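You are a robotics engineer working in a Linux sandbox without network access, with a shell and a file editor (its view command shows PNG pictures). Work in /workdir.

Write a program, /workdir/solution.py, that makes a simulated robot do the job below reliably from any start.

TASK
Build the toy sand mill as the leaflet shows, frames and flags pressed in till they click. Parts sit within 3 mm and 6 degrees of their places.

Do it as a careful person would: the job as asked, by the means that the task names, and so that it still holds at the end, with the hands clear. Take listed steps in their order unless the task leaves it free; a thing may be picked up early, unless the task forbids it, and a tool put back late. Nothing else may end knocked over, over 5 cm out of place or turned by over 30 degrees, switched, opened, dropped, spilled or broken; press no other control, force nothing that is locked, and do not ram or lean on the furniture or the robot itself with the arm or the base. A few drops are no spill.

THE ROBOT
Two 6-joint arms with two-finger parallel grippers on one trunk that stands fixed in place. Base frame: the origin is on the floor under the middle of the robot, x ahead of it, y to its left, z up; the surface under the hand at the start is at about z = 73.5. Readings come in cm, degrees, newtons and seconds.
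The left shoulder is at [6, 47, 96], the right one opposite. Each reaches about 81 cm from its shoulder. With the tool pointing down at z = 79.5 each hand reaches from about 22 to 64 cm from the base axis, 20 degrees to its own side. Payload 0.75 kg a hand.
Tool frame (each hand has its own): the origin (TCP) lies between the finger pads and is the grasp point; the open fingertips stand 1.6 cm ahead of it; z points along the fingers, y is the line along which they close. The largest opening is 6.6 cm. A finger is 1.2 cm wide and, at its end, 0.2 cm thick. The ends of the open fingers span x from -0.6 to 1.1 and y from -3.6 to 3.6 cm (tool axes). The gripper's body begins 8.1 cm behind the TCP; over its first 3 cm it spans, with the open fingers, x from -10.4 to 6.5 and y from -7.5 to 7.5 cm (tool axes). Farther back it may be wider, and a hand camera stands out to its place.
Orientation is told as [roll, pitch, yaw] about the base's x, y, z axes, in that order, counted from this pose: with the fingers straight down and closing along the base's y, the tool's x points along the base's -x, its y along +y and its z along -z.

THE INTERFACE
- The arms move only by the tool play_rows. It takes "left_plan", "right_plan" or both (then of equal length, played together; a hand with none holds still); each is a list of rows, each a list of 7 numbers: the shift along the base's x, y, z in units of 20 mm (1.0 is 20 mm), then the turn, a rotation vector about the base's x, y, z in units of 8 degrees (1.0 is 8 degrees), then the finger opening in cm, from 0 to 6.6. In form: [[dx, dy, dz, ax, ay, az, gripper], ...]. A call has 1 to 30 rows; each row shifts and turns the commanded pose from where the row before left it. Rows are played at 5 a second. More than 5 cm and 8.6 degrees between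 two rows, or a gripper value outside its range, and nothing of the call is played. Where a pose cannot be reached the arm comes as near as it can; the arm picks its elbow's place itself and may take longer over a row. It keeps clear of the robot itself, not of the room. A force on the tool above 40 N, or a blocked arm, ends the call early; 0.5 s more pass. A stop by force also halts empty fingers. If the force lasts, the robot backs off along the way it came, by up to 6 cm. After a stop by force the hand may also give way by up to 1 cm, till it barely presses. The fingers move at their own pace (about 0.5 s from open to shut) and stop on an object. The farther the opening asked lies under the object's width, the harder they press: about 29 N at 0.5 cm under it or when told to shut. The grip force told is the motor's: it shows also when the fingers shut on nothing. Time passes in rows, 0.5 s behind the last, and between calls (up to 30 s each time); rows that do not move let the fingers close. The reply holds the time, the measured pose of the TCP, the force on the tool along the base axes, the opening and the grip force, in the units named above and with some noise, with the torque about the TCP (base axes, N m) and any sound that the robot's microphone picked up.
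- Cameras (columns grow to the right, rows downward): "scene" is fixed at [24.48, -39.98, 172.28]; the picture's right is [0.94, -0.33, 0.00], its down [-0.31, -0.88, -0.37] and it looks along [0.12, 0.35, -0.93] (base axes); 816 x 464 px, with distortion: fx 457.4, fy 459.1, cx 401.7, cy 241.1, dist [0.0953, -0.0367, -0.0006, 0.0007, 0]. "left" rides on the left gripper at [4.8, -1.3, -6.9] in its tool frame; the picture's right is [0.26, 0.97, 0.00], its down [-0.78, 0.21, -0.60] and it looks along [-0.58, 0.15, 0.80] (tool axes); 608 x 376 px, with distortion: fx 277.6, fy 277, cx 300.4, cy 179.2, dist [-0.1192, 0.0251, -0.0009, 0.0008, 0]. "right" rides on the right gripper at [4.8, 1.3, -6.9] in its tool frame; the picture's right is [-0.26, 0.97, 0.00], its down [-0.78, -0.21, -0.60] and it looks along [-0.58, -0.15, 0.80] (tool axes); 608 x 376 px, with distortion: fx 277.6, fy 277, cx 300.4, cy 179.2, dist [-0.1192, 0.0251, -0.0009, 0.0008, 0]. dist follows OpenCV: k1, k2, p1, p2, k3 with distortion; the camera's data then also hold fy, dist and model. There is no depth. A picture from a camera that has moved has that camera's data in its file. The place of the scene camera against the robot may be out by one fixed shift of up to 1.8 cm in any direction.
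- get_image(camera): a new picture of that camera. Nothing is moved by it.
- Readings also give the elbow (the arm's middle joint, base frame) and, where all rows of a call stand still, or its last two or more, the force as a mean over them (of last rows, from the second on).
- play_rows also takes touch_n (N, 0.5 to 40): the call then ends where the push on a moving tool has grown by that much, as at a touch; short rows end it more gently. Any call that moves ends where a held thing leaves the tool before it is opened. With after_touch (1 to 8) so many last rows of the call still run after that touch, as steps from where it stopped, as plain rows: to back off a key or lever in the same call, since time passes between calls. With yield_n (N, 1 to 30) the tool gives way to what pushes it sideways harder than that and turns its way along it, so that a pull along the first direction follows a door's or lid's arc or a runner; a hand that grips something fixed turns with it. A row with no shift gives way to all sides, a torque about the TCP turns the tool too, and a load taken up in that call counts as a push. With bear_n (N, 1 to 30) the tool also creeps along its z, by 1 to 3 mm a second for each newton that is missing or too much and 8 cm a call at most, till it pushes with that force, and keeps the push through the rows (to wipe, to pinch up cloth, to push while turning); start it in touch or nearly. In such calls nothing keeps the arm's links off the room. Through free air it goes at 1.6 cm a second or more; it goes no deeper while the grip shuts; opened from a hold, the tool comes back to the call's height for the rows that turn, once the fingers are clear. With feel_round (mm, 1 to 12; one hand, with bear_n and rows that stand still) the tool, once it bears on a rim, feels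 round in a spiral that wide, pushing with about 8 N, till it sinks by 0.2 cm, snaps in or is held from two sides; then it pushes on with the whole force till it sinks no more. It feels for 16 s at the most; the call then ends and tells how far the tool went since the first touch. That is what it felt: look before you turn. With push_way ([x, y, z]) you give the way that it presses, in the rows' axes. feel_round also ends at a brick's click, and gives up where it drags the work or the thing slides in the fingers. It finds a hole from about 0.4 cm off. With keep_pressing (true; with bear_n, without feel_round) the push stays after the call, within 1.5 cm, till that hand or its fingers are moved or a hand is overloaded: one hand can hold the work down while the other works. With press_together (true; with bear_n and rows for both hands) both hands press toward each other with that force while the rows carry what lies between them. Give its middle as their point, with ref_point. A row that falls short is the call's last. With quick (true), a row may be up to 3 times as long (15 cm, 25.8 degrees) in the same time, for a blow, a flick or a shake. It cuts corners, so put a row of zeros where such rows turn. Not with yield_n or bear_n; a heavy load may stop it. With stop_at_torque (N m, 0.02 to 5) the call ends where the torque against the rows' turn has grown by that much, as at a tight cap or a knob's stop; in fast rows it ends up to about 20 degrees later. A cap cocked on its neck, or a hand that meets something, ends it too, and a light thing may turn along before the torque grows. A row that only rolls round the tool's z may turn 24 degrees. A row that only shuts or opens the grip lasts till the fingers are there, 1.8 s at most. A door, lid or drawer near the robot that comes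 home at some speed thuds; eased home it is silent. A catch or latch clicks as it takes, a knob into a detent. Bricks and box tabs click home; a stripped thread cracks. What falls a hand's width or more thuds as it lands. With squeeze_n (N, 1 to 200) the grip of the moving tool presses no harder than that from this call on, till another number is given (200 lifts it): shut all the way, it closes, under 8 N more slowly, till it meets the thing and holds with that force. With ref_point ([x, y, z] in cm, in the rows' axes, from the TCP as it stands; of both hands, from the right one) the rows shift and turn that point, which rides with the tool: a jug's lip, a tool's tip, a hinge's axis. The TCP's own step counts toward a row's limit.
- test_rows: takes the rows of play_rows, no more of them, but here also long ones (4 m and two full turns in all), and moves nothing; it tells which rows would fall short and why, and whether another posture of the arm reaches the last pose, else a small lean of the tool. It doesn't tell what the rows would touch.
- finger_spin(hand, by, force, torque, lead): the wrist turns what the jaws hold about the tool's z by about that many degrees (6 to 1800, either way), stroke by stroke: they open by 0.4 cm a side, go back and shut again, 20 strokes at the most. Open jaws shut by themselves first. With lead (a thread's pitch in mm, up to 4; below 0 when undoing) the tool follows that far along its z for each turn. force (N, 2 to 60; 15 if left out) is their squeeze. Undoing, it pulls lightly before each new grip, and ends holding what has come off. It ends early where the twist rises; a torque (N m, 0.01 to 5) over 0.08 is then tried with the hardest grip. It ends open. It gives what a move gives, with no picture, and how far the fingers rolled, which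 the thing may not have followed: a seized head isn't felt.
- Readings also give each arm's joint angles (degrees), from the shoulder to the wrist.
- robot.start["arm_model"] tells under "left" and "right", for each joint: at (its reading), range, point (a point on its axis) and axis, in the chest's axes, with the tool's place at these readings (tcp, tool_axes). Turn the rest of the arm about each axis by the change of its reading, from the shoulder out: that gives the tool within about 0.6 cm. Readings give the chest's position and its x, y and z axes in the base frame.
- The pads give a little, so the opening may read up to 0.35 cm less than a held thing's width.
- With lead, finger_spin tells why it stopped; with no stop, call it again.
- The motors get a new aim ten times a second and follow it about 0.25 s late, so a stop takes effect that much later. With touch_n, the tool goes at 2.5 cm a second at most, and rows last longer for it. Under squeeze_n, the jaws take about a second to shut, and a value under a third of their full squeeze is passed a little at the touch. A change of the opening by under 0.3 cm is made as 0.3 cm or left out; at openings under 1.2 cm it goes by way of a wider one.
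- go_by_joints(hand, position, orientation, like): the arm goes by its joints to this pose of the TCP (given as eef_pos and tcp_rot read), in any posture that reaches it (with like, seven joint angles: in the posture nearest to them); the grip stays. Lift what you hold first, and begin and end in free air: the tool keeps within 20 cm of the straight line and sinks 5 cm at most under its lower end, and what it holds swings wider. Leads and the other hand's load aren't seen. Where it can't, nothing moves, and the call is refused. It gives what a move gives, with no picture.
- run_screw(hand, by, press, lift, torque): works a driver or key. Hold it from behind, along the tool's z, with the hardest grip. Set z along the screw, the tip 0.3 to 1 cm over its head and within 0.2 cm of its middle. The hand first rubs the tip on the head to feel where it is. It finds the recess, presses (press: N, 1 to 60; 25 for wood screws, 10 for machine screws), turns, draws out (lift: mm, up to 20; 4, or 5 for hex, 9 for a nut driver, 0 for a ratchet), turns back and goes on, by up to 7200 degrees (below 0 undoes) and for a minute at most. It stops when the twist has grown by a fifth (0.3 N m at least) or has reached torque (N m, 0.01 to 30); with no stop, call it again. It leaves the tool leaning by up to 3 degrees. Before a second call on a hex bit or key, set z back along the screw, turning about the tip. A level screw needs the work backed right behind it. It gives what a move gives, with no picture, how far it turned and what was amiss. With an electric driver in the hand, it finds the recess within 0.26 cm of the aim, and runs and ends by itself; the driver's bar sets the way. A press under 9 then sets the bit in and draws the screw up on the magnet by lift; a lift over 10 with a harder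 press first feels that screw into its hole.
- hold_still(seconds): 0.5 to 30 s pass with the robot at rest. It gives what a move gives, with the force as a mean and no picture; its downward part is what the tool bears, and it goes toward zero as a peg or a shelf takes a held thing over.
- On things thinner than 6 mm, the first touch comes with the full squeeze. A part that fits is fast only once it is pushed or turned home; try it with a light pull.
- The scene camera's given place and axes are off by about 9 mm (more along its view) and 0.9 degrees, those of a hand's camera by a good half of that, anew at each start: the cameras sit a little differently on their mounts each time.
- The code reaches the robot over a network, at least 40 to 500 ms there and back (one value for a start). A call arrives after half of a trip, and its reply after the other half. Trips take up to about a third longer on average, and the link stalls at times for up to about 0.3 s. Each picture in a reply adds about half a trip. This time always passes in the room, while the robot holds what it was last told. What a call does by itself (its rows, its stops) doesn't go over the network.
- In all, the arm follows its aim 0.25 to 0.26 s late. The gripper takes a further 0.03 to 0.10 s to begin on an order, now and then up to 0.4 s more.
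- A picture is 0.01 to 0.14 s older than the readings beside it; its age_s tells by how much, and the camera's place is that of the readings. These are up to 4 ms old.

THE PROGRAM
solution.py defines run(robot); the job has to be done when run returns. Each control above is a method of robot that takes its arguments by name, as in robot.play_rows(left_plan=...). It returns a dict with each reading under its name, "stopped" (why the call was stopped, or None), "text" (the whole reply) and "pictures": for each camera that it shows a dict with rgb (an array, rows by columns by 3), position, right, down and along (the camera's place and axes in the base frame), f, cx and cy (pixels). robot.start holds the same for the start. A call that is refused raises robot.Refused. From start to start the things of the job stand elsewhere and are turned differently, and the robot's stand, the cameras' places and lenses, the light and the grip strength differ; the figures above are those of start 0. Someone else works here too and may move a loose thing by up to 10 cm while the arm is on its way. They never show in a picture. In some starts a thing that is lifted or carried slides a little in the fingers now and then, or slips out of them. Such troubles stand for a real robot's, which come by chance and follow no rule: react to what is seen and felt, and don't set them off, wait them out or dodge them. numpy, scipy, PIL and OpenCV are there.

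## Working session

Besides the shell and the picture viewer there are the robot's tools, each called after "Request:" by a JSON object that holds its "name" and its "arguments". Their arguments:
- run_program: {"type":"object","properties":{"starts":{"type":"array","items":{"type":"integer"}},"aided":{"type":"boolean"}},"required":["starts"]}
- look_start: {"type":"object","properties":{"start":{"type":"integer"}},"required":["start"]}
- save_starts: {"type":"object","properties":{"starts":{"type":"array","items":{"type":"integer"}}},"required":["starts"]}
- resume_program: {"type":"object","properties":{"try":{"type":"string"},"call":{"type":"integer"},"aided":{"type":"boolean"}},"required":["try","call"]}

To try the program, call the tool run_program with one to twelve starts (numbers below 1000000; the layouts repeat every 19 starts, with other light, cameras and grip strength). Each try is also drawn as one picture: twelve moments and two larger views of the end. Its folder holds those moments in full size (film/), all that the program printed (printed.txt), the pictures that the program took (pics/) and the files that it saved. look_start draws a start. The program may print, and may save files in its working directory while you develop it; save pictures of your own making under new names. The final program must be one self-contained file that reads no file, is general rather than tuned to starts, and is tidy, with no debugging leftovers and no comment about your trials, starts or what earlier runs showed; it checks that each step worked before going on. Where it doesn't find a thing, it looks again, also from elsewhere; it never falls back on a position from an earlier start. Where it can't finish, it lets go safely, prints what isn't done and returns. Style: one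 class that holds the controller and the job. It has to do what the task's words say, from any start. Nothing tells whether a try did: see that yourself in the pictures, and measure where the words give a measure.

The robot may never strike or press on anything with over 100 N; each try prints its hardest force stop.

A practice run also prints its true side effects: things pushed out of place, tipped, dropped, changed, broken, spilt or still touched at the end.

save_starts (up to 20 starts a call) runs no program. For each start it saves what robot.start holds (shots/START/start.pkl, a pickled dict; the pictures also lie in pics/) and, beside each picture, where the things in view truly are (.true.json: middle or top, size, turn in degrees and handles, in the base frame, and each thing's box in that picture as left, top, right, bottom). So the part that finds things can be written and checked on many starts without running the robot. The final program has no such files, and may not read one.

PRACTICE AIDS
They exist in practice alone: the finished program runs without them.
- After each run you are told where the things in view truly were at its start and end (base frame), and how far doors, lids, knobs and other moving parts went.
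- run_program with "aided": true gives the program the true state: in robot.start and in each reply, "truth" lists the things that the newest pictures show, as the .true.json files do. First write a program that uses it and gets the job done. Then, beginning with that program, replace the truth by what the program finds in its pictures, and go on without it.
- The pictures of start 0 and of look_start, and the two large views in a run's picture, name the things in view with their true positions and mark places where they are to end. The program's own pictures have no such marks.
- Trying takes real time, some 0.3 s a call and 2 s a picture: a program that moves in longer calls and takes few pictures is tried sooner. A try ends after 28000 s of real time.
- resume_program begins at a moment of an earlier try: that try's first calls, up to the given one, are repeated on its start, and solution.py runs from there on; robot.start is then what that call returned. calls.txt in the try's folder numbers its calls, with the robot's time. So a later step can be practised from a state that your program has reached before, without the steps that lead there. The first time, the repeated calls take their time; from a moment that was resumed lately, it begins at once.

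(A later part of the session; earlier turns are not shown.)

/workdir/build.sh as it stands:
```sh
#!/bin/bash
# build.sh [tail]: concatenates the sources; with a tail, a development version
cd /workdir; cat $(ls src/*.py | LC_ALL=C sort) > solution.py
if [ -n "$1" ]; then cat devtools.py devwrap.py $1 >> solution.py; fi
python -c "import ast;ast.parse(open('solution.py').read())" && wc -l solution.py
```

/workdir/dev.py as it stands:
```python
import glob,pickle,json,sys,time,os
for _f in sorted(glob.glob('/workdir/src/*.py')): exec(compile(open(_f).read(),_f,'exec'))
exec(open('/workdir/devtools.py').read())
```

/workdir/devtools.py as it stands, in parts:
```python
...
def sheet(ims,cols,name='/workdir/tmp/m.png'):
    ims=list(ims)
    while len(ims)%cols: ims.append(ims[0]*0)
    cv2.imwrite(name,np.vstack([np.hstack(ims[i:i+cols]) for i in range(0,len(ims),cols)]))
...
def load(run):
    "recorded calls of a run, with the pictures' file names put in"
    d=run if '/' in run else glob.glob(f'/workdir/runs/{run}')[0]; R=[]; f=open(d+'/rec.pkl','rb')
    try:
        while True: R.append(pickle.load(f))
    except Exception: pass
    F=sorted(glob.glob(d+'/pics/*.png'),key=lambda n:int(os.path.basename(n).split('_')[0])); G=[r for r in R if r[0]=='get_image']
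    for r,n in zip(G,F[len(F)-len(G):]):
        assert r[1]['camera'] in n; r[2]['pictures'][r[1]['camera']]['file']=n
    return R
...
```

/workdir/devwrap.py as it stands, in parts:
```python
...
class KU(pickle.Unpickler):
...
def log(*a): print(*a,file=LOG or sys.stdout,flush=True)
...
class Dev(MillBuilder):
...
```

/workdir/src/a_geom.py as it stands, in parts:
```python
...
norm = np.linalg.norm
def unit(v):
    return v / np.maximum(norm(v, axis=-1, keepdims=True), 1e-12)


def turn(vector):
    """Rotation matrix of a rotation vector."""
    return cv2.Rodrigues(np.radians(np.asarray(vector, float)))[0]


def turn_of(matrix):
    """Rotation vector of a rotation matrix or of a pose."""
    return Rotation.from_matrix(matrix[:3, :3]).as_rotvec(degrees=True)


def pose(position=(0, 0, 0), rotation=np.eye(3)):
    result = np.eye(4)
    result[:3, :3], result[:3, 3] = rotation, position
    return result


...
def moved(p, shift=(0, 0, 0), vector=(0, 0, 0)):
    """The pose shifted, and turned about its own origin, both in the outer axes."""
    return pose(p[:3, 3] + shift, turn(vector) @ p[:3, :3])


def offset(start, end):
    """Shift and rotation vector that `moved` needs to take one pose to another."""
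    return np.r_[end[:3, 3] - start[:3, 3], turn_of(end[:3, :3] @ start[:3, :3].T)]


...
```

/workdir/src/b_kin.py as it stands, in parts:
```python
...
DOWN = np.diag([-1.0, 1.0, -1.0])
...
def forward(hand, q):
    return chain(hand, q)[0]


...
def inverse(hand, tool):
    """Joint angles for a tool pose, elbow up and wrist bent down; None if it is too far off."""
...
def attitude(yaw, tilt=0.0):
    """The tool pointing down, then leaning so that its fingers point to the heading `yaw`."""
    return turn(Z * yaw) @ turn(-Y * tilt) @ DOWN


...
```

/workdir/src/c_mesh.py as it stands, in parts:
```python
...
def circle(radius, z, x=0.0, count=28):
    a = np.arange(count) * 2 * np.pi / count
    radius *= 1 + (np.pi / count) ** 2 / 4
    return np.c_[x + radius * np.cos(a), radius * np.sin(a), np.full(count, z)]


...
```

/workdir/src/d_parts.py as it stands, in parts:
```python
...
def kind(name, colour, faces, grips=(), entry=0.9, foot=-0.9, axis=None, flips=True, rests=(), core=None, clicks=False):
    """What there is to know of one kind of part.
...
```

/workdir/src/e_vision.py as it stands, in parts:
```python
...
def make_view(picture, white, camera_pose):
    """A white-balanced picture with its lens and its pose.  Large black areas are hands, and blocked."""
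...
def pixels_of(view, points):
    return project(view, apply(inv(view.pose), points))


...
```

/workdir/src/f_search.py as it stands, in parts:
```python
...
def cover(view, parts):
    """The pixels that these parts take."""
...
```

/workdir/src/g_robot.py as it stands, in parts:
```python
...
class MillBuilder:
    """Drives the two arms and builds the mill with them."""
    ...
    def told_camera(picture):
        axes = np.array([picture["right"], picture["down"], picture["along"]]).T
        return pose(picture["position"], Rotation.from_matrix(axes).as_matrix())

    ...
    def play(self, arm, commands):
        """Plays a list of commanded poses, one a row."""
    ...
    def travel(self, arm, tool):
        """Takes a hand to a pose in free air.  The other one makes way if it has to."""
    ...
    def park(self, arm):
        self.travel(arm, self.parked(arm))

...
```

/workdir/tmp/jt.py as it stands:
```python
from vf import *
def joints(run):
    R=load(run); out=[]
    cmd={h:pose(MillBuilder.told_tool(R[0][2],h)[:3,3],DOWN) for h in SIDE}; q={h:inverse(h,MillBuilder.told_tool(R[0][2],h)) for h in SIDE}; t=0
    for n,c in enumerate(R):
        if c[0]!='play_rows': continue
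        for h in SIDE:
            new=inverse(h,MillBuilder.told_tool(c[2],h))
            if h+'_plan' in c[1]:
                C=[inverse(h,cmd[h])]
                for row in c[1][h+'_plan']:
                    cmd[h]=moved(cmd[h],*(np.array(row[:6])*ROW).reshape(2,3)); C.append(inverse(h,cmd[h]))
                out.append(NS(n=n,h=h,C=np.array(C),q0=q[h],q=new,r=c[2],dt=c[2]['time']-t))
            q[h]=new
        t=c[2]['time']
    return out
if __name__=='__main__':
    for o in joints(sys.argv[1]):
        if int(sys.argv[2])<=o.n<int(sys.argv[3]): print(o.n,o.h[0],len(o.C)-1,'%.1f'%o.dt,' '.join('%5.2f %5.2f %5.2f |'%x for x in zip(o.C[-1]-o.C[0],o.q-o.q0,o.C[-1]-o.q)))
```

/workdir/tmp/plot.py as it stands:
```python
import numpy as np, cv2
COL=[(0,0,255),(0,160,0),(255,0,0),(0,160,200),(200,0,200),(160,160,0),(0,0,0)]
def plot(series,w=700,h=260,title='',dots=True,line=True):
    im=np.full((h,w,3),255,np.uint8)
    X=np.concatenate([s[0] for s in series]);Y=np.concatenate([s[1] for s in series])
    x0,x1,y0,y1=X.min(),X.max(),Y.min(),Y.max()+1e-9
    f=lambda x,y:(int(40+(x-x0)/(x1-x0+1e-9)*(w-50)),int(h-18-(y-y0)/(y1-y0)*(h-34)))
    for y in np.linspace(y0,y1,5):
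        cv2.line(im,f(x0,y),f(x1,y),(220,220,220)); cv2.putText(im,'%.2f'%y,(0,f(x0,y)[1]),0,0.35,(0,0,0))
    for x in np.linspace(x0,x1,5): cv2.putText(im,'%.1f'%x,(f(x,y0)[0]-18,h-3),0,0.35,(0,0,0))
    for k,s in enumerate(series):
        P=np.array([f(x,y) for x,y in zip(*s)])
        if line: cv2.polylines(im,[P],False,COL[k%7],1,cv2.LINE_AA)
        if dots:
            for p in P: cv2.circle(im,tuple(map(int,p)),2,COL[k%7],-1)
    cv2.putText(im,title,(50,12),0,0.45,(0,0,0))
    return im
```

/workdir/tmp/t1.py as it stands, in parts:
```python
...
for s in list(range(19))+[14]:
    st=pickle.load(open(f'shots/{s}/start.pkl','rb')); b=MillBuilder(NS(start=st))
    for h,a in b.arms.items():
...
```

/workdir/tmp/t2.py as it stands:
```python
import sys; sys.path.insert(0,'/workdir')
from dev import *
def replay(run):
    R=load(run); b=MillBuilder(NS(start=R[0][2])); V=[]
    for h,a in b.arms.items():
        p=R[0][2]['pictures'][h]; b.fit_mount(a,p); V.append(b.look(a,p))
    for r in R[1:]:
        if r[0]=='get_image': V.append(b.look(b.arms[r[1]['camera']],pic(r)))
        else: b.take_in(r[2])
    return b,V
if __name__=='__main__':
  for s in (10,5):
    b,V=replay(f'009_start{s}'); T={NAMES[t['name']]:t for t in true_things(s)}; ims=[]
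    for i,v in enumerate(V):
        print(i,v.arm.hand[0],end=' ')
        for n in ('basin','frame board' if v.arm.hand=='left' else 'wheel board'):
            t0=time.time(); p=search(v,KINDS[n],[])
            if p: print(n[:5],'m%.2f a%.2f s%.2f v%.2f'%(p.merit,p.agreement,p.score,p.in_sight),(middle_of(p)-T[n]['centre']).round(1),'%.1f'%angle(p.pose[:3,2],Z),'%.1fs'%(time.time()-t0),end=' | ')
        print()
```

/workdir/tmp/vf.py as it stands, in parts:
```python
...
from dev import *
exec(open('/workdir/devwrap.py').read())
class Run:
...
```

View /workdir/tmp/m.png

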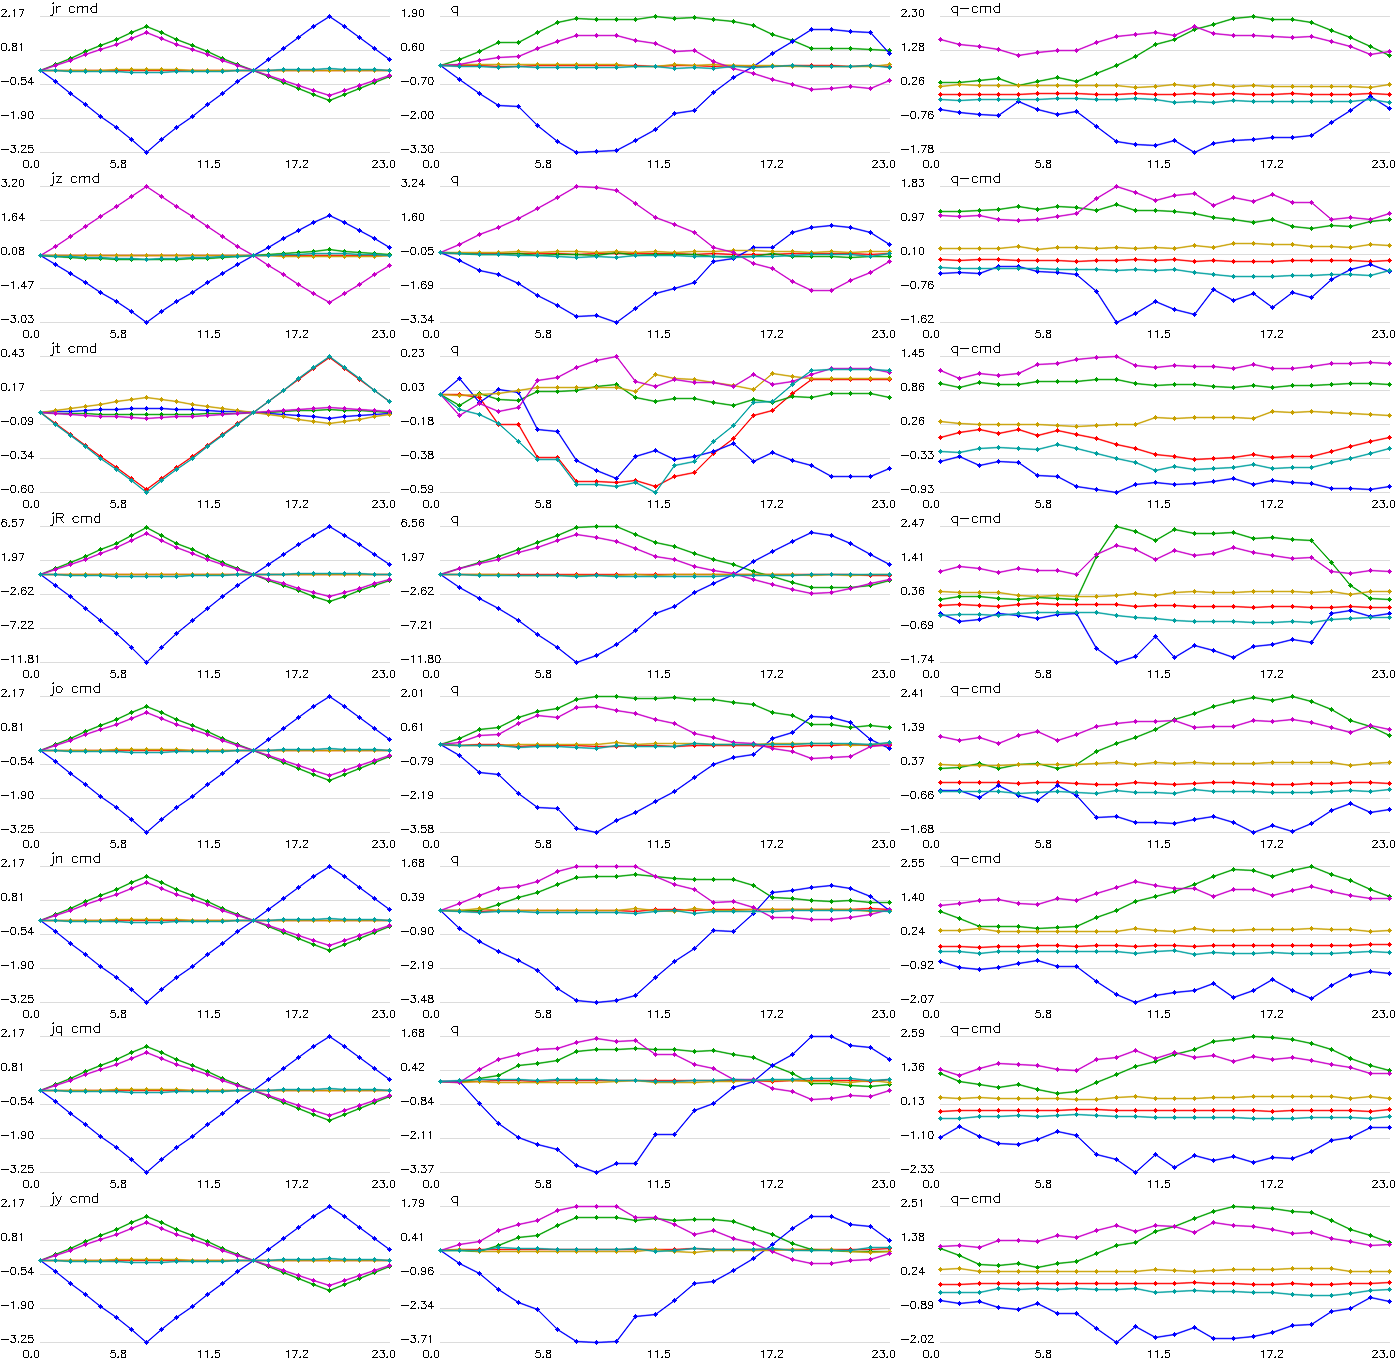

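```bash
cd /workdir && cat > t_joint.py <<'E'

def run(robot):
    b=Dev(robot); arm=b.arms['left']; b.park(b.arms['right'])
    def rep(tag): log(tag,'%.2f'%b.reply['time'],' '.join('%7.3f'%x for x in inverse('left',arm.command)),'|',' '.join('%7.3f'%x for x in arm.q),'|',*offset(arm.command,arm.pose).round(3))
    for tag,w in (('j0',0*Y),('j1',0.05*Y),('j2',0.15*Y),('j3',0.4*Y),('j4',0.1*Z),('j5',0.1*X)):
        b.travel(arm,pose((50,30,96),attitude(-20,5))); b.play(arm,[moved(arm.command,(-1,1,0))])
        for k in range(22): b.play(arm,[moved(arm.command,(-0.4,0.4,0),w)]); rep(tag)
E
./build.sh t_joint.py
```

```text
1688 solution.py
```

Request:
{"name": "run_program", "arguments": {"starts": [0], "aided": true}}

```text
start 0: the program ran to its end; ended at 135 s after 145 calls; force stops 0; side effects: none; picture: runs/013_start0/film.png
truly, at the start (base frame, cm): blue mill basin middle [46.7, -7.2, 74.3], turned -16.0 degrees; pink catch cup middle [42.4, 12.7, 75.3], turned -171.0 degrees; large yellow wheel middle [34.6, -27.7, 78.1], turned -90.0 degrees; green mill deck middle [31.9, 24.0, 75.0], turned 103.0 degrees; small purple wheel middle [44.1, -27.7, 77.4], turned -90.0 degrees; white mill deck middle [44.1, 29.7, 75.0], turned -95.0 degrees; red mill funnel middle [35.5, -39.5, 77.2], turned -90.0 degrees; yellow mill sieve middle [48.2, -40.4, 75.7], turned 5.0 degrees; tall red frame middle [53.0, 27.2, 79.6], turned -90.0 degrees; tall red frame middle [53.0, 15.6, 79.6], turned -90.0 degrees; short orange frame middle [53.0, 21.4, 78.5], turned -90.0 degrees; short orange frame middle [53.0, 9.8, 78.5], turned -90.0 degrees; green flag middle [58.4, -36.1, 74.5], turned 7.0 degrees; green flag middle [42.8, -44.4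, 74.4], turned 34.0 degrees; frame board middle [44.0, 18.5, 74.5], turned -90.0 degrees; wheel board middle [44.0, -32.5, 76.0], turned -90.0 degrees
truly, at the end (base frame, cm): blue mill basin middle [46.7, -7.2, 74.3], turned -16.0 degrees; pink catch cup middle [42.4, 12.7, 75.3], turned -171.0 degrees; large yellow wheel middle [34.6, -27.7, 78.1], turned -90.0 degrees; green mill deck middle [31.9, 24.0, 75.0], turned 103.0 degrees; small purple wheel middle [44.1, -27.7, 77.4], turned -90.0 degrees; white mill deck middle [44.1, 29.7, 75.0], turned -95.0 degrees; red mill funnel middle [35.5, -39.5, 77.2], turned -90.0 degrees; yellow mill sieve middle [48.2, -40.4, 75.7], turned 5.0 degrees; tall red frame middle [53.0, 27.2, 79.6], turned -90.0 degrees; tall red frame middle [53.0, 15.6, 79.6], turned -90.0 degrees; short orange frame middle [53.0, 21.4, 78.5], turned -90.0 degrees; short orange frame middle [53.0, 9.8, 78.5], turned -90.0 degrees; green flag middle [58.4, -36.1, 74.5], turned 7.0 degrees; green flag middle [42.8, -44.4, 74.4], turned 34.0 degrees; frame board middle [44.0, 18.5, 74.5], turned -90.0 degrees; wheel board middle [44.0, -32.5, 76.0], turned -90.0 degrees
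```

```bash
cd /workdir; cat > tmp/pj.py <<'E'
import numpy as np,cv2,sys
sys.path.insert(0,'tmp')
from plot import plot
L=[l.replace('|',' ').split() for l in open('runs/%s/log.txt'%sys.argv[1]) if l[0] in 'j']
ims=[]
for tag in dict.fromkeys(l[0] for l in L):
    A=np.array([[float(x) for x in l[1:]] for l in L if l[0]==tag]); n=np.arange(len(A))
    ims.append(np.hstack([plot([(n,A[:,13+k]-A[:,13+k].mean()) for k in range(3)],title=tag+' pos',w=450,h=170),plot([(n,A[:,16+k]-A[:,16+k].mean()) for k in range(3)],title='rot',w=450,h=170),plot([(n,A[:,7+k]-A[:,1+k]) for k in range(6)],title='q-cmd',w=450,h=170)]))
cv2.imwrite('tmp/m.png',np.vstack(ims))
E
python tmp/pj.py 013_start0; grep '!!' runs/013_start0/log.txt | head -3
```

```text
(no output)
```

View /workdir/tmp/m.png

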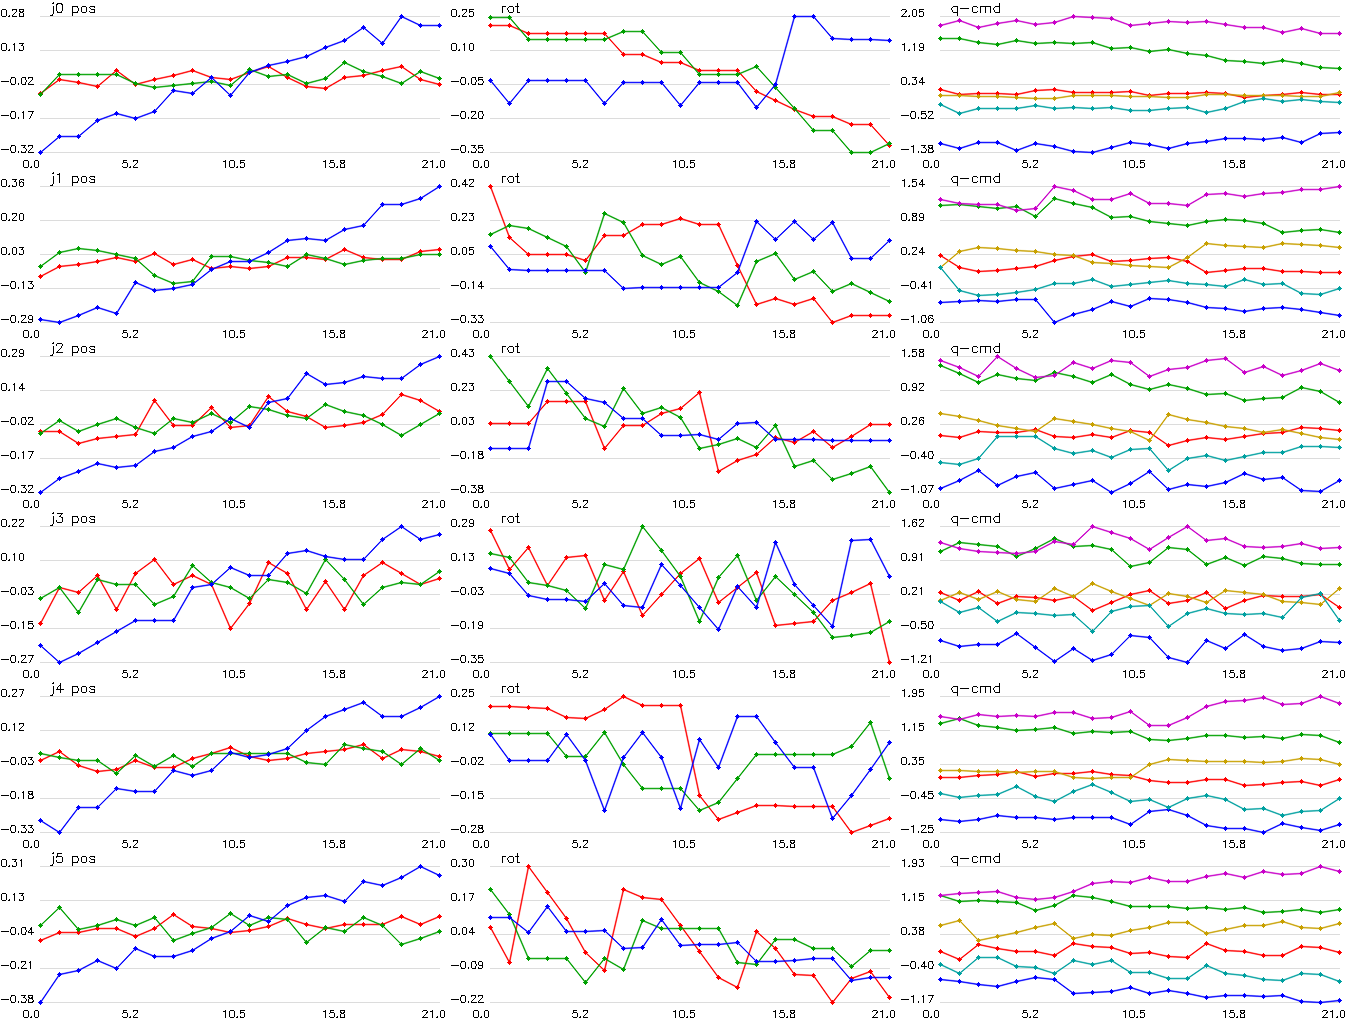

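```bash
cd /workdir && cat > tmp/rq.py <<'E'
from jt import *
O=[o for o in joints('013_start0') if o.h=='left' and len(o.C)==2]
C=[forward('left',o.C[-1]) for o in O]; M=[forward('left',o.q) for o in O]
E=np.array([offset(c,m) for c,m in zip(C,M)]); ok=np.array([b.n==a.n+1 for a,b in zip(O,O[1:])]); dE=np.diff(E,axis=0)[ok]
print(len(O),dE.std(0))
def svd(A): u,_,v=np.linalg.svd(A); return u@v
def gs(A,i,j):
    a=unit(A[:,i]); b=unit(A[:,j]-a*(a@A[:,j])); R=np.zeros((3,3)); R[:,i]=a;R[:,j]=b; k=3-i-j; R[:,k]=np.cross(R[:,(k+1)%3],R[:,(k+2)%3]); return R
def rd(x,s): return np.round(x/s)*s
H={}
for s in (.01,.005): H['svd%g'%s]=lambda R,s=s:svd(rd(R,s)); H['zy%g'%s]=lambda R,s=s:gs(rd(R,s),2,1); H['zx%g'%s]=lambda R,s=s:gs(rd(R,s),2,0)
for s in (.002,.004,.005,.01): H['q%g'%s]=lambda R,s=s:Rotation.from_quat(rd(Rotation.from_matrix(R).as_quat(),s)).as_matrix()
for s in (.25,.3,.4,.5,.573): H['e%g'%s]=lambda R,s=s:Rotation.from_euler('xyz',rd(Rotation.from_matrix(R@DOWN).as_euler('xyz',True),s),True).as_matrix()@DOWN
for k,f in H.items():
    P=np.array([turn_of(f(c[:3,:3])@c[:3,:3].T) for c in C]); dP=np.diff(P,axis=0)[ok]
    print(k,np.array([np.corrcoef(dP[:,i],dE[:,3+i])[0,1] for i in range(3)]),(dE[:,3:]-dP).std(0))
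for o,c,e in list(zip(O,C,E))[24:46]+list(zip(O,C,E))[93:115]: print(Rotation.from_matrix(c[:3,:3]@DOWN).as_euler('xyz',True),o.r['left_tcp_rot'],e)
E
python tmp/rq.py
```

```text
138 [0.05 0.05 0.05 0.11 0.1  0.11]
svd0.01 [-0.07 -0.2   0.22] [0.15 0.16 0.11]
zy0.01 [ 0.33 -0.11  0.17] [0.12 0.2  0.13]
zx0.01 [ 0.33 -0.1   0.1 ] [0.12 0.2  0.13]
svd0.005 [ 0.06  0.18 -0.13] [0.12 0.12 0.12]
zy0.005 [-0.19  0.13  0.12] [0.14 0.13 0.12]
zx0.005 [-0.2   0.13 -0.22] [0.14 0.13 0.14]
q0.002 [-0.11 -0.14  0.  ] [0.14 0.14 0.12]
q0.004 [0.14 0.16 0.05] [0.15 0.16 0.13]
q0.005 [-0.04  0.05  0.07] [0.18 0.2  0.14]
q0.01 [-0.13  0.1   0.14] [0.22 0.31 0.16]
e0.25 [-0.08  0.04 -0.09] [0.15 0.13 0.13]
e0.3 [ 0.12 -0.04  0.18] [0.14 0.14 0.12]
e0.4 [-0.05 -0.16  0.05] [0.17 0.17 0.13]
e0.5 [0.07 0.03 0.02] [0.19 0.18 0.14]
e0.573 [-0.26 -0.13 -0.07] [0.21 0.21 0.15]
[  0.26  -5.36 -19.86] [0.3, -3.6, -20.1] [-0.18 -0.1  -0.59  0.64  1.64 -0.24]
[  0.24  -5.31 -19.86] [0.0, -3.6, -20.2] [-0.13 -0.03 -0.6   0.36  1.69 -0.36]
[  0.22  -5.27 -19.86] [-0.1, -3.6, -20.2] [-0.12 -0.01 -0.57  0.27  1.68 -0.37]
[  0.21  -5.22 -19.86] [-0.1, -3.6, -20.2] [-0.11 -0.02 -0.53  0.27  1.63 -0.37]
[  0.19  -5.17 -19.85] [-0.1, -3.6, -20.2] [-0.09 -0.04 -0.56  0.27  1.58 -0.37]
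[  0.17  -5.13 -19.85] [-0.1, -3.7, -20.2] [-0.11 -0.06 -0.41  0.23  1.43 -0.37]
[  0.15  -5.08 -19.85] [-0.1, -3.3, -20.2] [-0.07 -0.14 -0.45  0.37  1.76 -0.37]
[  0.14  -5.03 -19.85] [-0.1, -3.3, -20.3] [-0.12 -0.18 -0.44  0.37  1.71 -0.47]
[  0.12  -4.99 -19.85] [0.0, -3.4, -20.3] [-0.1  -0.17 -0.42  0.43  1.53 -0.46]
[  0.1   -4.94 -19.85] [0.0, -3.4, -20.3] [-0.14 -0.05 -0.35  0.43  1.48 -0.46]
[  0.09  -4.89 -19.85] [0.0, -3.3, -20.3] [-0.13 -0.05 -0.31  0.47  1.52 -0.46]
[  0.07  -4.84 -19.84] [0.0, -3.4, -20.3] [-0.14 -0.07 -0.31  0.43  1.38 -0.46]
[  0.05  -4.8  -19.84] [0.0, -3.4, -20.3] [-0.13 -0.08 -0.27  0.43  1.33 -0.46]
[  0.03  -4.75 -19.84] [-0.2, -3.5, -20.2] [-0.09 -0.1  -0.21  0.21  1.25 -0.38]
[  0.02  -4.7  -19.84] [-0.5, -3.3, -19.9] [-0.09 -0.04 -0.2  -0.01  1.5  -0.1 ]
[  0.    -4.66 -19.84] [-0.5, -3.2, -20.0] [-0.1  -0.06 -0.21  0.03  1.54 -0.2 ]
[ -0.02  -4.61 -19.84] [-0.5, -3.3, -19.9] [-0.05 -0.09 -0.16 -0.01  1.4  -0.1 ]
[ -0.03  -4.56 -19.84] [-0.5, -3.2, -20.0] [-0.09 -0.07 -0.14  0.03  1.44 -0.2 ]
[ -0.05  -4.52 -19.83] [-0.6, -3.3, -19.9] [-0.1  -0.06 -0.04 -0.1   1.33 -0.1 ]
[ -0.07  -4.47 -19.83] [-0.6, -3.2, -20.1] [-0.1  -0.06 -0.04 -0.07  1.37 -0.3 ]
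[ -0.08  -4.42 -19.83] [-0.6, -3.2, -20.1] [-0.06 -0.04 -0.01 -0.07  1.32 -0.3 ]
[ -0.1   -4.37 -19.83] [-0.6, -3.2, -20.0] [-0.05 -0.04  0.05 -0.07  1.27 -0.2 ]
[  0.24  -6.53 -19.81] [0.1, -4.7, -20.1] [-0.09 -0.06 -0.58  0.49  1.76 -0.31]
[  0.24  -6.53 -19.71] [0.1, -4.7, -20.1] [-0.05 -0.08 -0.63  0.49  1.77 -0.41]
[  0.24  -6.53 -19.61] [0.1, -4.7, -20.0] [-0.11 -0.09 -0.52  0.48  1.77 -0.41]
[  0.24  -6.53 -19.51] [0.1, -4.7, -19.9] [-0.14 -0.09 -0.52  0.48  1.77 -0.41]
[  0.24  -6.53 -19.41] [0.1, -4.8, -19.7] [-0.13 -0.15 -0.44  0.44  1.67 -0.31]
[  0.24  -6.53 -19.31] [0.1, -4.8, -19.7] [-0.09 -0.07 -0.45  0.44  1.67 -0.41]
[  0.24  -6.53 -19.21] [0.1, -4.7, -19.8] [-0.12 -0.12 -0.45  0.47  1.77 -0.61]
[  0.24  -6.53 -19.11] [0.2, -4.8, -19.5] [-0.12 -0.07 -0.36  0.53  1.64 -0.4 ]
[  0.24  -6.53 -19.01] [0.2, -4.9, -19.3] [-0.08 -0.12 -0.38  0.49  1.55 -0.3 ]
[  0.24  -6.53 -18.91] [0.2, -4.9, -19.3] [-0.06 -0.06 -0.36  0.49  1.55 -0.4 ]
[  0.24  -6.53 -18.81] [0.2, -4.9, -19.4] [-0.03 -0.06 -0.28  0.49  1.55 -0.6 ]
[  0.24  -6.53 -18.71] [-0.1, -5.1, -19.0] [-0.07 -0.06 -0.3   0.14  1.46 -0.33]
[  0.24  -6.53 -18.61] [-0.2, -5.1, -19.0] [-0.09 -0.06 -0.29  0.04  1.49 -0.44]
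[  0.24  -6.53 -18.51] [-0.2, -5.0, -18.7] [-0.08 -0.06 -0.26  0.07  1.59 -0.24]
[  0.24  -6.53 -18.41] [-0.2, -4.9, -18.6] [-0.06 -0.1  -0.18  0.1   1.68 -0.24]
[  0.24  -6.53 -18.31] [-0.2, -4.9, -18.6] [-0.05 -0.11 -0.12  0.09  1.68 -0.34]
[  0.24  -6.53 -18.21] [-0.2, -4.9, -18.6] [-0.04 -0.02 -0.09  0.09  1.68 -0.44]
[  0.24  -6.53 -18.11] [-0.2, -4.9, -18.5] [-0.02 -0.04 -0.06  0.09  1.68 -0.44]
[  0.24  -6.53 -18.01] [-0.2, -4.9, -18.6] [-0.08 -0.05 -0.12  0.09  1.68 -0.64]
[  0.24  -6.53 -17.91] [-0.3, -4.9, -18.4] [-0.04 -0.11 -0.12 -0.01  1.71 -0.55]
[  0.24  -6.53 -17.81] [-0.3, -4.8, -18.2] [-0.05 -0.04 -0.08  0.02  1.81 -0.45]
[  0.24  -6.53 -17.71] [-0.2, -5.0, -18.0] [-0.07 -0.09 -0.03  0.05  1.59 -0.34]
```

```bash
cd /workdir && cat > tmp/rq2.py <<'E'
from jt import *
O=[o for o in joints('013_start0') if o.h=='left' and len(o.C)==2]
C=np.array([forward('left',o.C[-1]) for o in O]); M=[forward('left',o.q) for o in O]
E=np.array([offset(c,m) for c,m in zip(C,M)]); ok=np.array([b.n==a.n+1 for a,b in zip(O,O[1:])]); dE=np.diff(E,axis=0)[ok]
def svd(A): return 1.5*A-.5*A@A.transpose(0,2,1)@A
def gs(A,i,j):
    a=unit(A[:,:,i]); b=unit(A[:,:,j]-a*(a*A[:,:,j]).sum(1,keepdims=True)); R=np.zeros_like(A); R[:,:,i]=a;R[:,:,j]=b; k=3-i-j; R[:,:,k]=np.cross(R[:,:,(k+1)%3],R[:,:,(k+2)%3]); return R
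def rd(x,s): return np.round(x/s)*s
H={}
for s in (.01,): H['svd%g'%s]=lambda R,s=s:svd(rd(R,s)); H['zy%g'%s]=lambda R,s=s:gs(rd(R,s),2,1); H['zx%g'%s]=lambda R,s=s:gs(rd(R,s),2,0);H['xy%g'%s]=lambda R,s=s:gs(rd(R,s),0,1)
def small(D): return np.degrees(np.c_[D[:,2,1],D[:,0,2],D[:,1,0]])
g=np.arange(-.9,.91,.075); T=[(v,turn(v)) for v in product(g,g,g)]
for k,f in H.items():
    res=[]
    for v,t in T:
        R=C[:,:3,:3]@DOWN@t@DOWN; dP=np.diff(small(f(R)@R.transpose(0,2,1)),axis=0)[ok]
        res.append(((dP*dE[:,3:]).sum()/norm(dP)/norm(dE[:,3:]),v))
    res.sort(reverse=True); print(k,[(round(a,2),np.round(b,2).tolist()) for a,b in res[:3]])
R=load('013_start0'); print(R[0][2]['left_tcp_rot'],R[0][2]['left_eef_pos'])
for i in range(3):
    print(max((np.corrcoef(np.diff(rd(C[:,i,3]+d,.1)-C[:,i,3])[ok]+1e-9*np.random.rand(ok.sum()),dE[:,i])[0,1],d) for d in np.arange(0,.1,.01)))
E
python tmp/rq2.py
```

```text
svd0.01 [(np.float64(0.27), [0.45, -0.9, 0.6]), (np.float64(0.27), [0.45, 0.45, 0.67]), (np.float64(0.27), [0.45, 0.3, 0.67])]
zy0.01 [(np.float64(0.26), [0.45, 0.3, 0.07]), (np.float64(0.26), [-0.23, 0.67, 0.82]), (np.float64(0.25), [0.45, 0.3, -0.6])]
zx0.01 [(np.float64(0.28), [0.67, -0.23, 0.67]), (np.float64(0.26), [0.67, -0.23, 0.9]), (np.float64(0.26), [-0.23, 0.67, 0.9])]
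xy0.01 [(np.float64(0.31), [0.45, -0.15, 0.67]), (np.float64(0.29), [0.45, -0.15, 0.82]), (np.float64(0.28), [-0.68, -0.15, 0.67])]
[0.7, 0.6, -0.1] [33.52, 10.98, 103.51]
(np.float64(0.055751015590489436), np.float64(0.0))
(np.float64(0.09758525101661383), np.float64(0.01))
(np.float64(0.10890238768935634), np.float64(0.0))
```

```bash
cd /workdir && cat > tmp/rq3.py <<'E'
exec(open('tmp/rq2.py').read().split('H={}')[0])
G=Rotation.create_group('O').as_matrix().round(); res=[]
H={}
for s in (.01,.005,.02): H['rv%g'%s]=lambda R,s=s:Rotation.from_rotvec(rd(Rotation.from_matrix(R).as_rotvec(),s)).as_matrix()
for s in (.002,.003,1/256,.004,.005): H['q%g'%s]=lambda R,s=s:Rotation.from_quat(rd(Rotation.from_matrix(R).as_quat(),s)).as_matrix()
for s in (.02,1/64,1/127): H['svd%g'%s]=lambda R,s=s:svd(rd(R,s))
for k,f in H.items():
  for gi,g in enumerate(G):
    for w in (0,90,180,270):
        W=turn(w*Z); R=W@C[:,:3,:3]@g; dP=np.diff(Rotation.from_matrix(f(R)@R.transpose(0,2,1)).as_rotvec(degrees=True)@W,axis=0)[ok]
        res.append((round(float((dP*dE[:,3:]).sum()/norm(dP)/norm(dE[:,3:])),2),k,gi,w))
res.sort(reverse=True); print(res[:8])
for o,c,e in list(zip(O,C,E))[47:69]+list(zip(O,C,E))[116:]: print(Rotation.from_matrix(c[:3,:3]@DOWN).as_euler('xyz',True),o.r['left_tcp_rot'],o.r['left_joint angles'])
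E
python tmp/rq3.py
```

```text
[(0.16, 'rv0.02', 23, 180), (0.16, 'rv0.02', 22, 0), (0.16, 'rv0.02', 1, 90), (0.16, 'rv0.02', 0, 270), (0.15, 'rv0.02', 19, 180), (0.15, 'rv0.02', 12, 0), (0.15, 'rv0.02', 6, 90), (0.15, 'rv0.02', 5, 270)]
[  0.2   -5.69 -19.91] [-0.2, -3.8, -20.3] [20.4, 18.7, 0.0, 85.4, 0.2, 72.1, 0.0]
[  0.15  -5.55 -19.9 ] [-0.2, -3.8, -20.3] [20.0, 17.7, 0.0, 86.9, 0.2, 71.6, -0.4]
[  0.09  -5.41 -19.9 ] [-0.2, -3.8, -20.3] [19.8, 16.7, 0.0, 88.3, 0.3, 71.2, -0.6]
[  0.04  -5.27 -19.89] [-0.2, -3.4, -19.9] [19.4, 16.0, 0.0, 89.3, 0.2, 71.4, -0.6]
[ -0.01  -5.13 -19.89] [-0.2, -3.4, -19.9] [19.0, 15.1, 0.0, 90.7, 0.2, 70.9, -1.0]
[ -0.06  -4.99 -19.88] [-0.2, -3.4, -20.0] [18.8, 14.2, 0.0, 92.0, 0.2, 70.5, -1.3]
[ -0.11  -4.85 -19.88] [-0.5, -3.4, -20.0] [18.2, 13.6, 0.0, 92.7, 0.7, 70.4, -2.0]
[ -0.16  -4.7  -19.88] [-0.5, -3.0, -20.1] [17.8, 12.6, 0.0, 94.1, 0.7, 70.5, -2.5]
[ -0.21  -4.56 -19.87] [-0.5, -3.0, -20.1] [17.5, 11.7, 0.0, 95.3, 0.7, 70.2, -2.9]
[ -0.26  -4.42 -19.87] [-0.5, -2.8, -20.2] [17.1, 11.0, 0.0, 96.2, 0.7, 70.1, -3.4]
[ -0.31  -4.28 -19.86] [-0.5, -2.7, -20.2] [16.8, 10.0, 0.0, 97.4, 0.7, 70.0, -3.7]
[ -0.37  -4.14 -19.86] [-0.4, -2.7, -20.2] [16.3, 9.1, 0.0, 98.7, 0.7, 69.6, -4.2]
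[ -0.42  -4.   -19.86] [-0.9, -2.7, -20.2] [15.6, 8.4, 0.0, 99.5, 1.2, 69.6, -5.0]
[ -0.47  -3.86 -19.85] [-0.9, -2.5, -20.1] [15.3, 7.6, 0.0, 100.6, 1.2, 69.5, -5.2]
[ -0.52  -3.72 -19.85] [-0.9, -2.4, -20.1] [14.9, 6.6, 0.0, 101.6, 1.2, 69.5, -5.6]
[ -0.57  -3.58 -19.85] [-0.9, -2.1, -20.2] [14.4, 5.9, 0.0, 102.7, 1.2, 69.4, -6.3]
[ -0.62  -3.43 -19.84] [-0.9, -2.2, -20.2] [14.0, 5.0, 0.0, 103.8, 1.2, 69.2, -6.7]
[ -0.67  -3.29 -19.84] [-0.9, -2.0, -20.2] [13.5, 4.2, 0.0, 104.7, 1.3, 69.2, -7.2]
[ -0.72  -3.15 -19.84] [-1.0, -2.0, -20.2] [13.1, 3.5, 0.0, 105.7, 1.3, 68.9, -7.5]
[ -0.77  -3.01 -19.83] [-1.0, -1.8, -20.2] [12.7, 2.9, 0.0, 106.4, 1.3, 69.1, -8.1]
[ -0.82  -2.87 -19.83] [-1.0, -1.6, -20.2] [12.1, 2.1, 0.0, 107.4, 1.3, 69.1, -8.6]
[ -0.88  -2.73 -19.83] [-1.0, -1.6, -20.2] [11.5, 1.2, 0.0, 108.4, 1.3, 69.1, -9.2]
[  0.32  -5.46 -19.78] [-0.2, -3.6, -19.9] [20.3, 18.5, 0.0, 85.9, 0.2, 72.1, 0.2]
[  0.41  -5.42 -19.79] [-0.2, -3.7, -19.9] [19.9, 17.4, 0.0, 87.2, 0.2, 71.8, -0.1]
[  0.51  -5.39 -19.8 ] [0.3, -3.7, -20.0] [19.9, 16.5, 0.0, 88.6, -0.3, 71.3, -0.1]
[  0.6   -5.36 -19.81] [0.3, -3.7, -19.9] [19.6, 15.5, 0.0, 89.9, -0.3, 71.0, -0.3]
[  0.7   -5.32 -19.82] [0.3, -3.7, -20.0] [19.2, 14.6, 0.0, 91.2, -0.3, 70.5, -0.7]
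[  0.79  -5.29 -19.83] [0.3, -3.8, -20.0] [18.9, 13.5, 0.0, 92.7, -0.3, 70.1, -1.0]
[  0.89  -5.25 -19.84] [0.3, -3.7, -20.0] [18.5, 12.7, 0.0, 93.9, -0.3, 69.7, -1.4]
[  0.98  -5.22 -19.84] [0.7, -3.6, -20.1] [18.5, 12.0, 0.0, 94.8, -0.6, 69.6, -1.5]
[  1.08  -5.19 -19.85] [0.7, -3.4, -20.1] [18.1, 11.1, 0.0, 96.1, -0.7, 69.4, -1.7]
[  1.17  -5.15 -19.86] [0.8, -3.4, -20.0] [17.7, 10.2, 0.0, 97.3, -0.7, 69.1, -2.1]
[  1.26  -5.12 -19.87] [0.8, -3.4, -20.1] [17.3, 9.2, 0.0, 98.6, -0.7, 68.8, -2.6]
[  1.36  -5.08 -19.88] [0.8, -3.4, -20.1] [17.0, 8.2, 0.0, 99.7, -0.7, 68.6, -3.0]
[  1.45  -5.05 -19.89] [0.8, -3.4, -20.1] [16.5, 7.4, 0.0, 100.9, -0.7, 68.3, -3.4]
[  1.55  -5.02 -19.9 ] [0.9, -3.5, -20.1] [16.1, 6.5, 0.0, 102.0, -0.7, 68.1, -3.8]
[  1.64  -4.98 -19.9 ] [1.2, -3.4, -20.2] [16.0, 5.6, 0.0, 103.0, -1.0, 68.0, -3.8]
[  1.74  -4.95 -19.91] [1.2, -3.3, -20.2] [15.5, 4.7, 0.0, 104.2, -1.0, 67.8, -4.4]
[  1.83  -4.91 -19.92] [1.2, -3.3, -20.2] [15.1, 3.9, 0.0, 105.3, -1.0, 67.5, -4.8]
[  1.93  -4.88 -19.93] [1.3, -3.3, -20.2] [14.6, 3.0, 0.0, 106.3, -1.0, 67.3, -5.2]
[  2.02  -4.85 -19.94] [1.3, -3.3, -20.2] [14.2, 2.1, 0.0, 107.4, -1.0, 67.1, -5.7]
[  2.11  -4.81 -19.94] [1.5, -3.3, -20.3] [14.0, 1.4, 0.0, 108.3, -1.3, 67.0, -5.8]
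[  2.21  -4.78 -19.95] [1.6, -3.2, -20.3] [13.5, 0.4, 0.0, 109.3, -1.3, 67.0, -6.4]
[  2.3   -4.74 -19.96] [1.6, -3.2, -20.3] [13.0, -0.3, 0.0, 110.3, -1.3, 66.7, -6.9]
```

```bash
cd /workdir && cat > tmp/top.py <<'E'
import sys; sys.path.insert(0,'/workdir')
from dev import *
ims=[]
for s in range(19):
    st=pickle.load(open(f'shots/{s}/start.pkl','rb')); p=st['pictures']['scene']; v=make_view(p,np.array([200,200,200.]),MillBuilder.told_camera(p))
    y,x=np.meshgrid(np.arange(72,-72,-.36),np.arange(88,16,-.36)); px=pixels_of(v,np.dstack([x,y,0*x+74]))
    im=cv2.remap(p['rgb'][...,::-1],px.astype(np.float32),None,cv2.INTER_LINEAR)
    for X_ in range(20,90,10):
        for Y_ in range(-70,71,10): cv2.circle(im,(int((72-Y_)/.36),int((88-X_)/.36)),1,(0,0,255) if X_==50 or Y_==0 else (0,0,0),-1)
    cv2.putText(im,str(s),(5,195),0,.6,(0,255,255),2); ims.append(im)
sheet(ims,4)
E
python tmp/top.py
```

```text
(no output)
```

View /workdir/tmp/m.png

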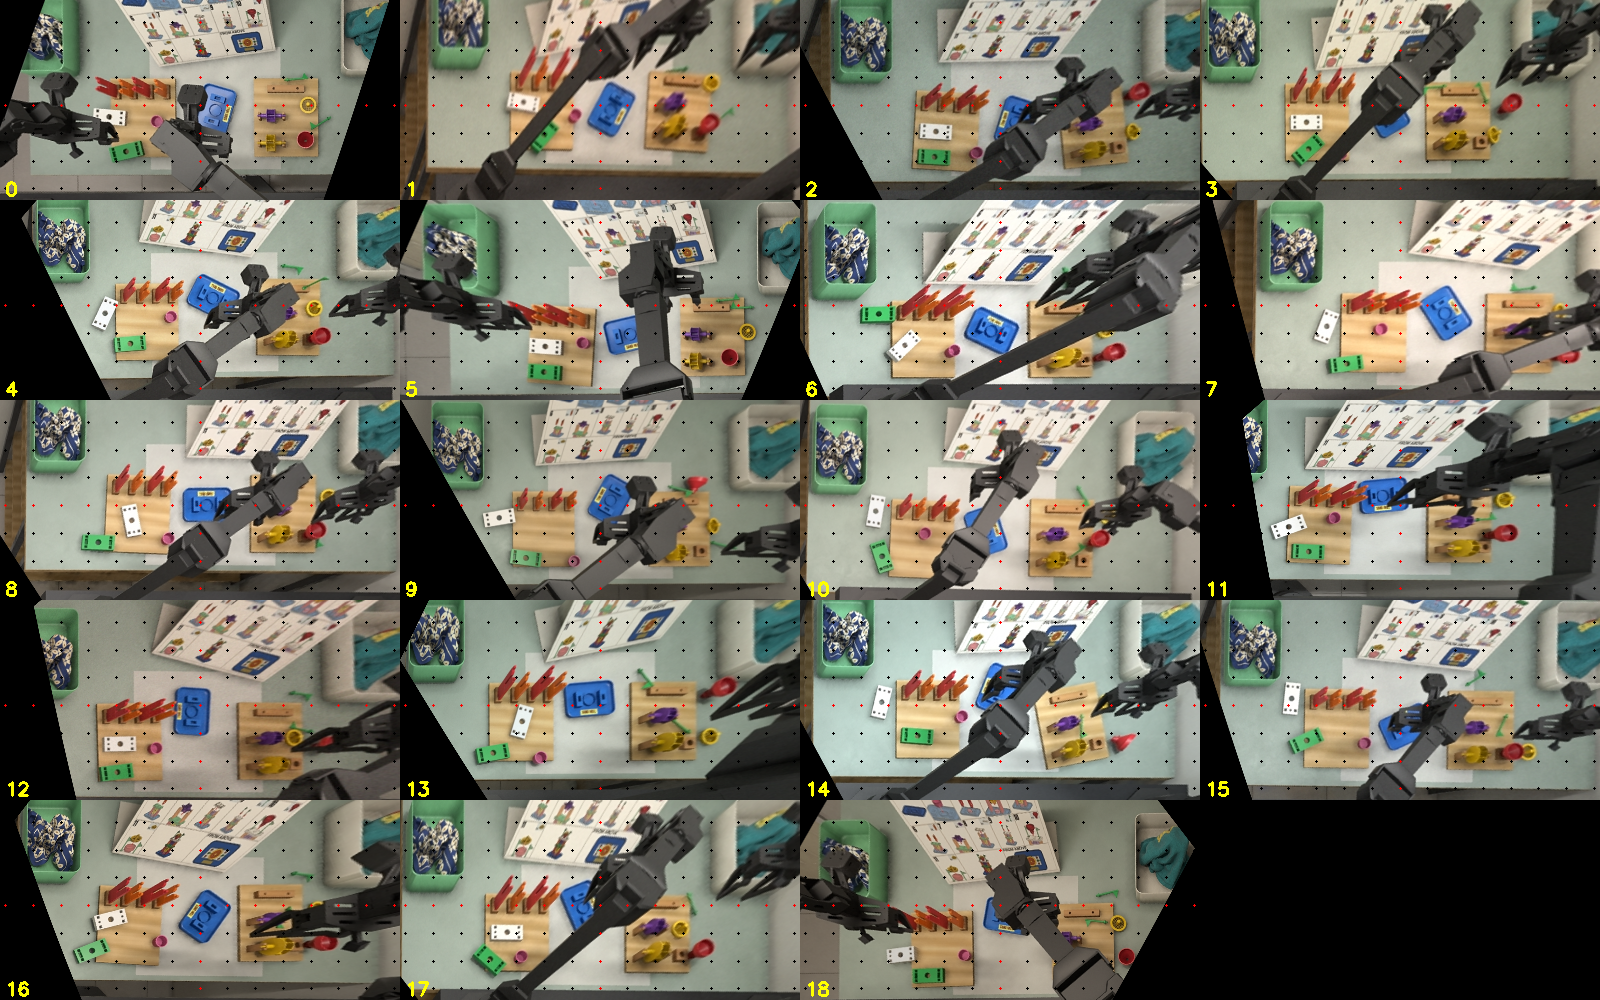

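```bash
cd /workdir && cat > tmp/col.py <<'E'
from t2 import *
exec(open('devwrap.py').read())
C={}
for s in (4,5,9,10,14,15):
    b,V=replay(f'009_start{s}'); st=KU(open(f'tmp/s_009_start{s}.pkl','rb')).load()
    for v in V[2:]:
        v.pose=forward(v.arm.hand,v.readings+st['arms'][v.arm.hand].bias)@v.arm.mount
        for p in st['things']:
            m=(cv2.erode(cover(v,[p]),np.ones((3,3)))>0)&(v.blocked<.5)
            if m.sum()>10: C.setdefault(p.kind.name,{}).setdefault(s,[]).append(v.image[m])
for k,D in C.items():
    A=np.array([np.median((lambda a:a/a.sum(1,keepdims=True))(np.vstack(l)+.02),0) for l in D.values()]); print(k,A.mean(0).round(3),A.std(0).round(3))
E
python tmp/col.py
```

```text
basin [0.16 0.3  0.55] [0.01 0.   0.01]
frame board [0.4  0.34 0.26] [0. 0. 0.]
wheel board [0.4  0.34 0.25] [0. 0. 0.]
cup [0.44 0.24 0.32] [0.   0.01 0.  ]
red frame [0.59 0.22 0.19] [0.01 0.   0.  ]
green deck [0.24 0.46 0.3 ] [0.01 0.02 0.  ]
orange frame [0.58 0.29 0.14] [0.01 0.   0.  ]
white deck [0.33 0.33 0.34] [0. 0. 0.]
purple wheel [0.34 0.21 0.45] [0. 0. 0.]
flag [0.24 0.47 0.29] [0.01 0.01 0.  ]
sieve [0.47 0.4  0.13] [0.02 0.01 0.04]
yellow wheel [0.52 0.4  0.08] [0.01 0.   0.01]
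funnel [0.65 0.17 0.19] [0.02 0.01 0.01]
```

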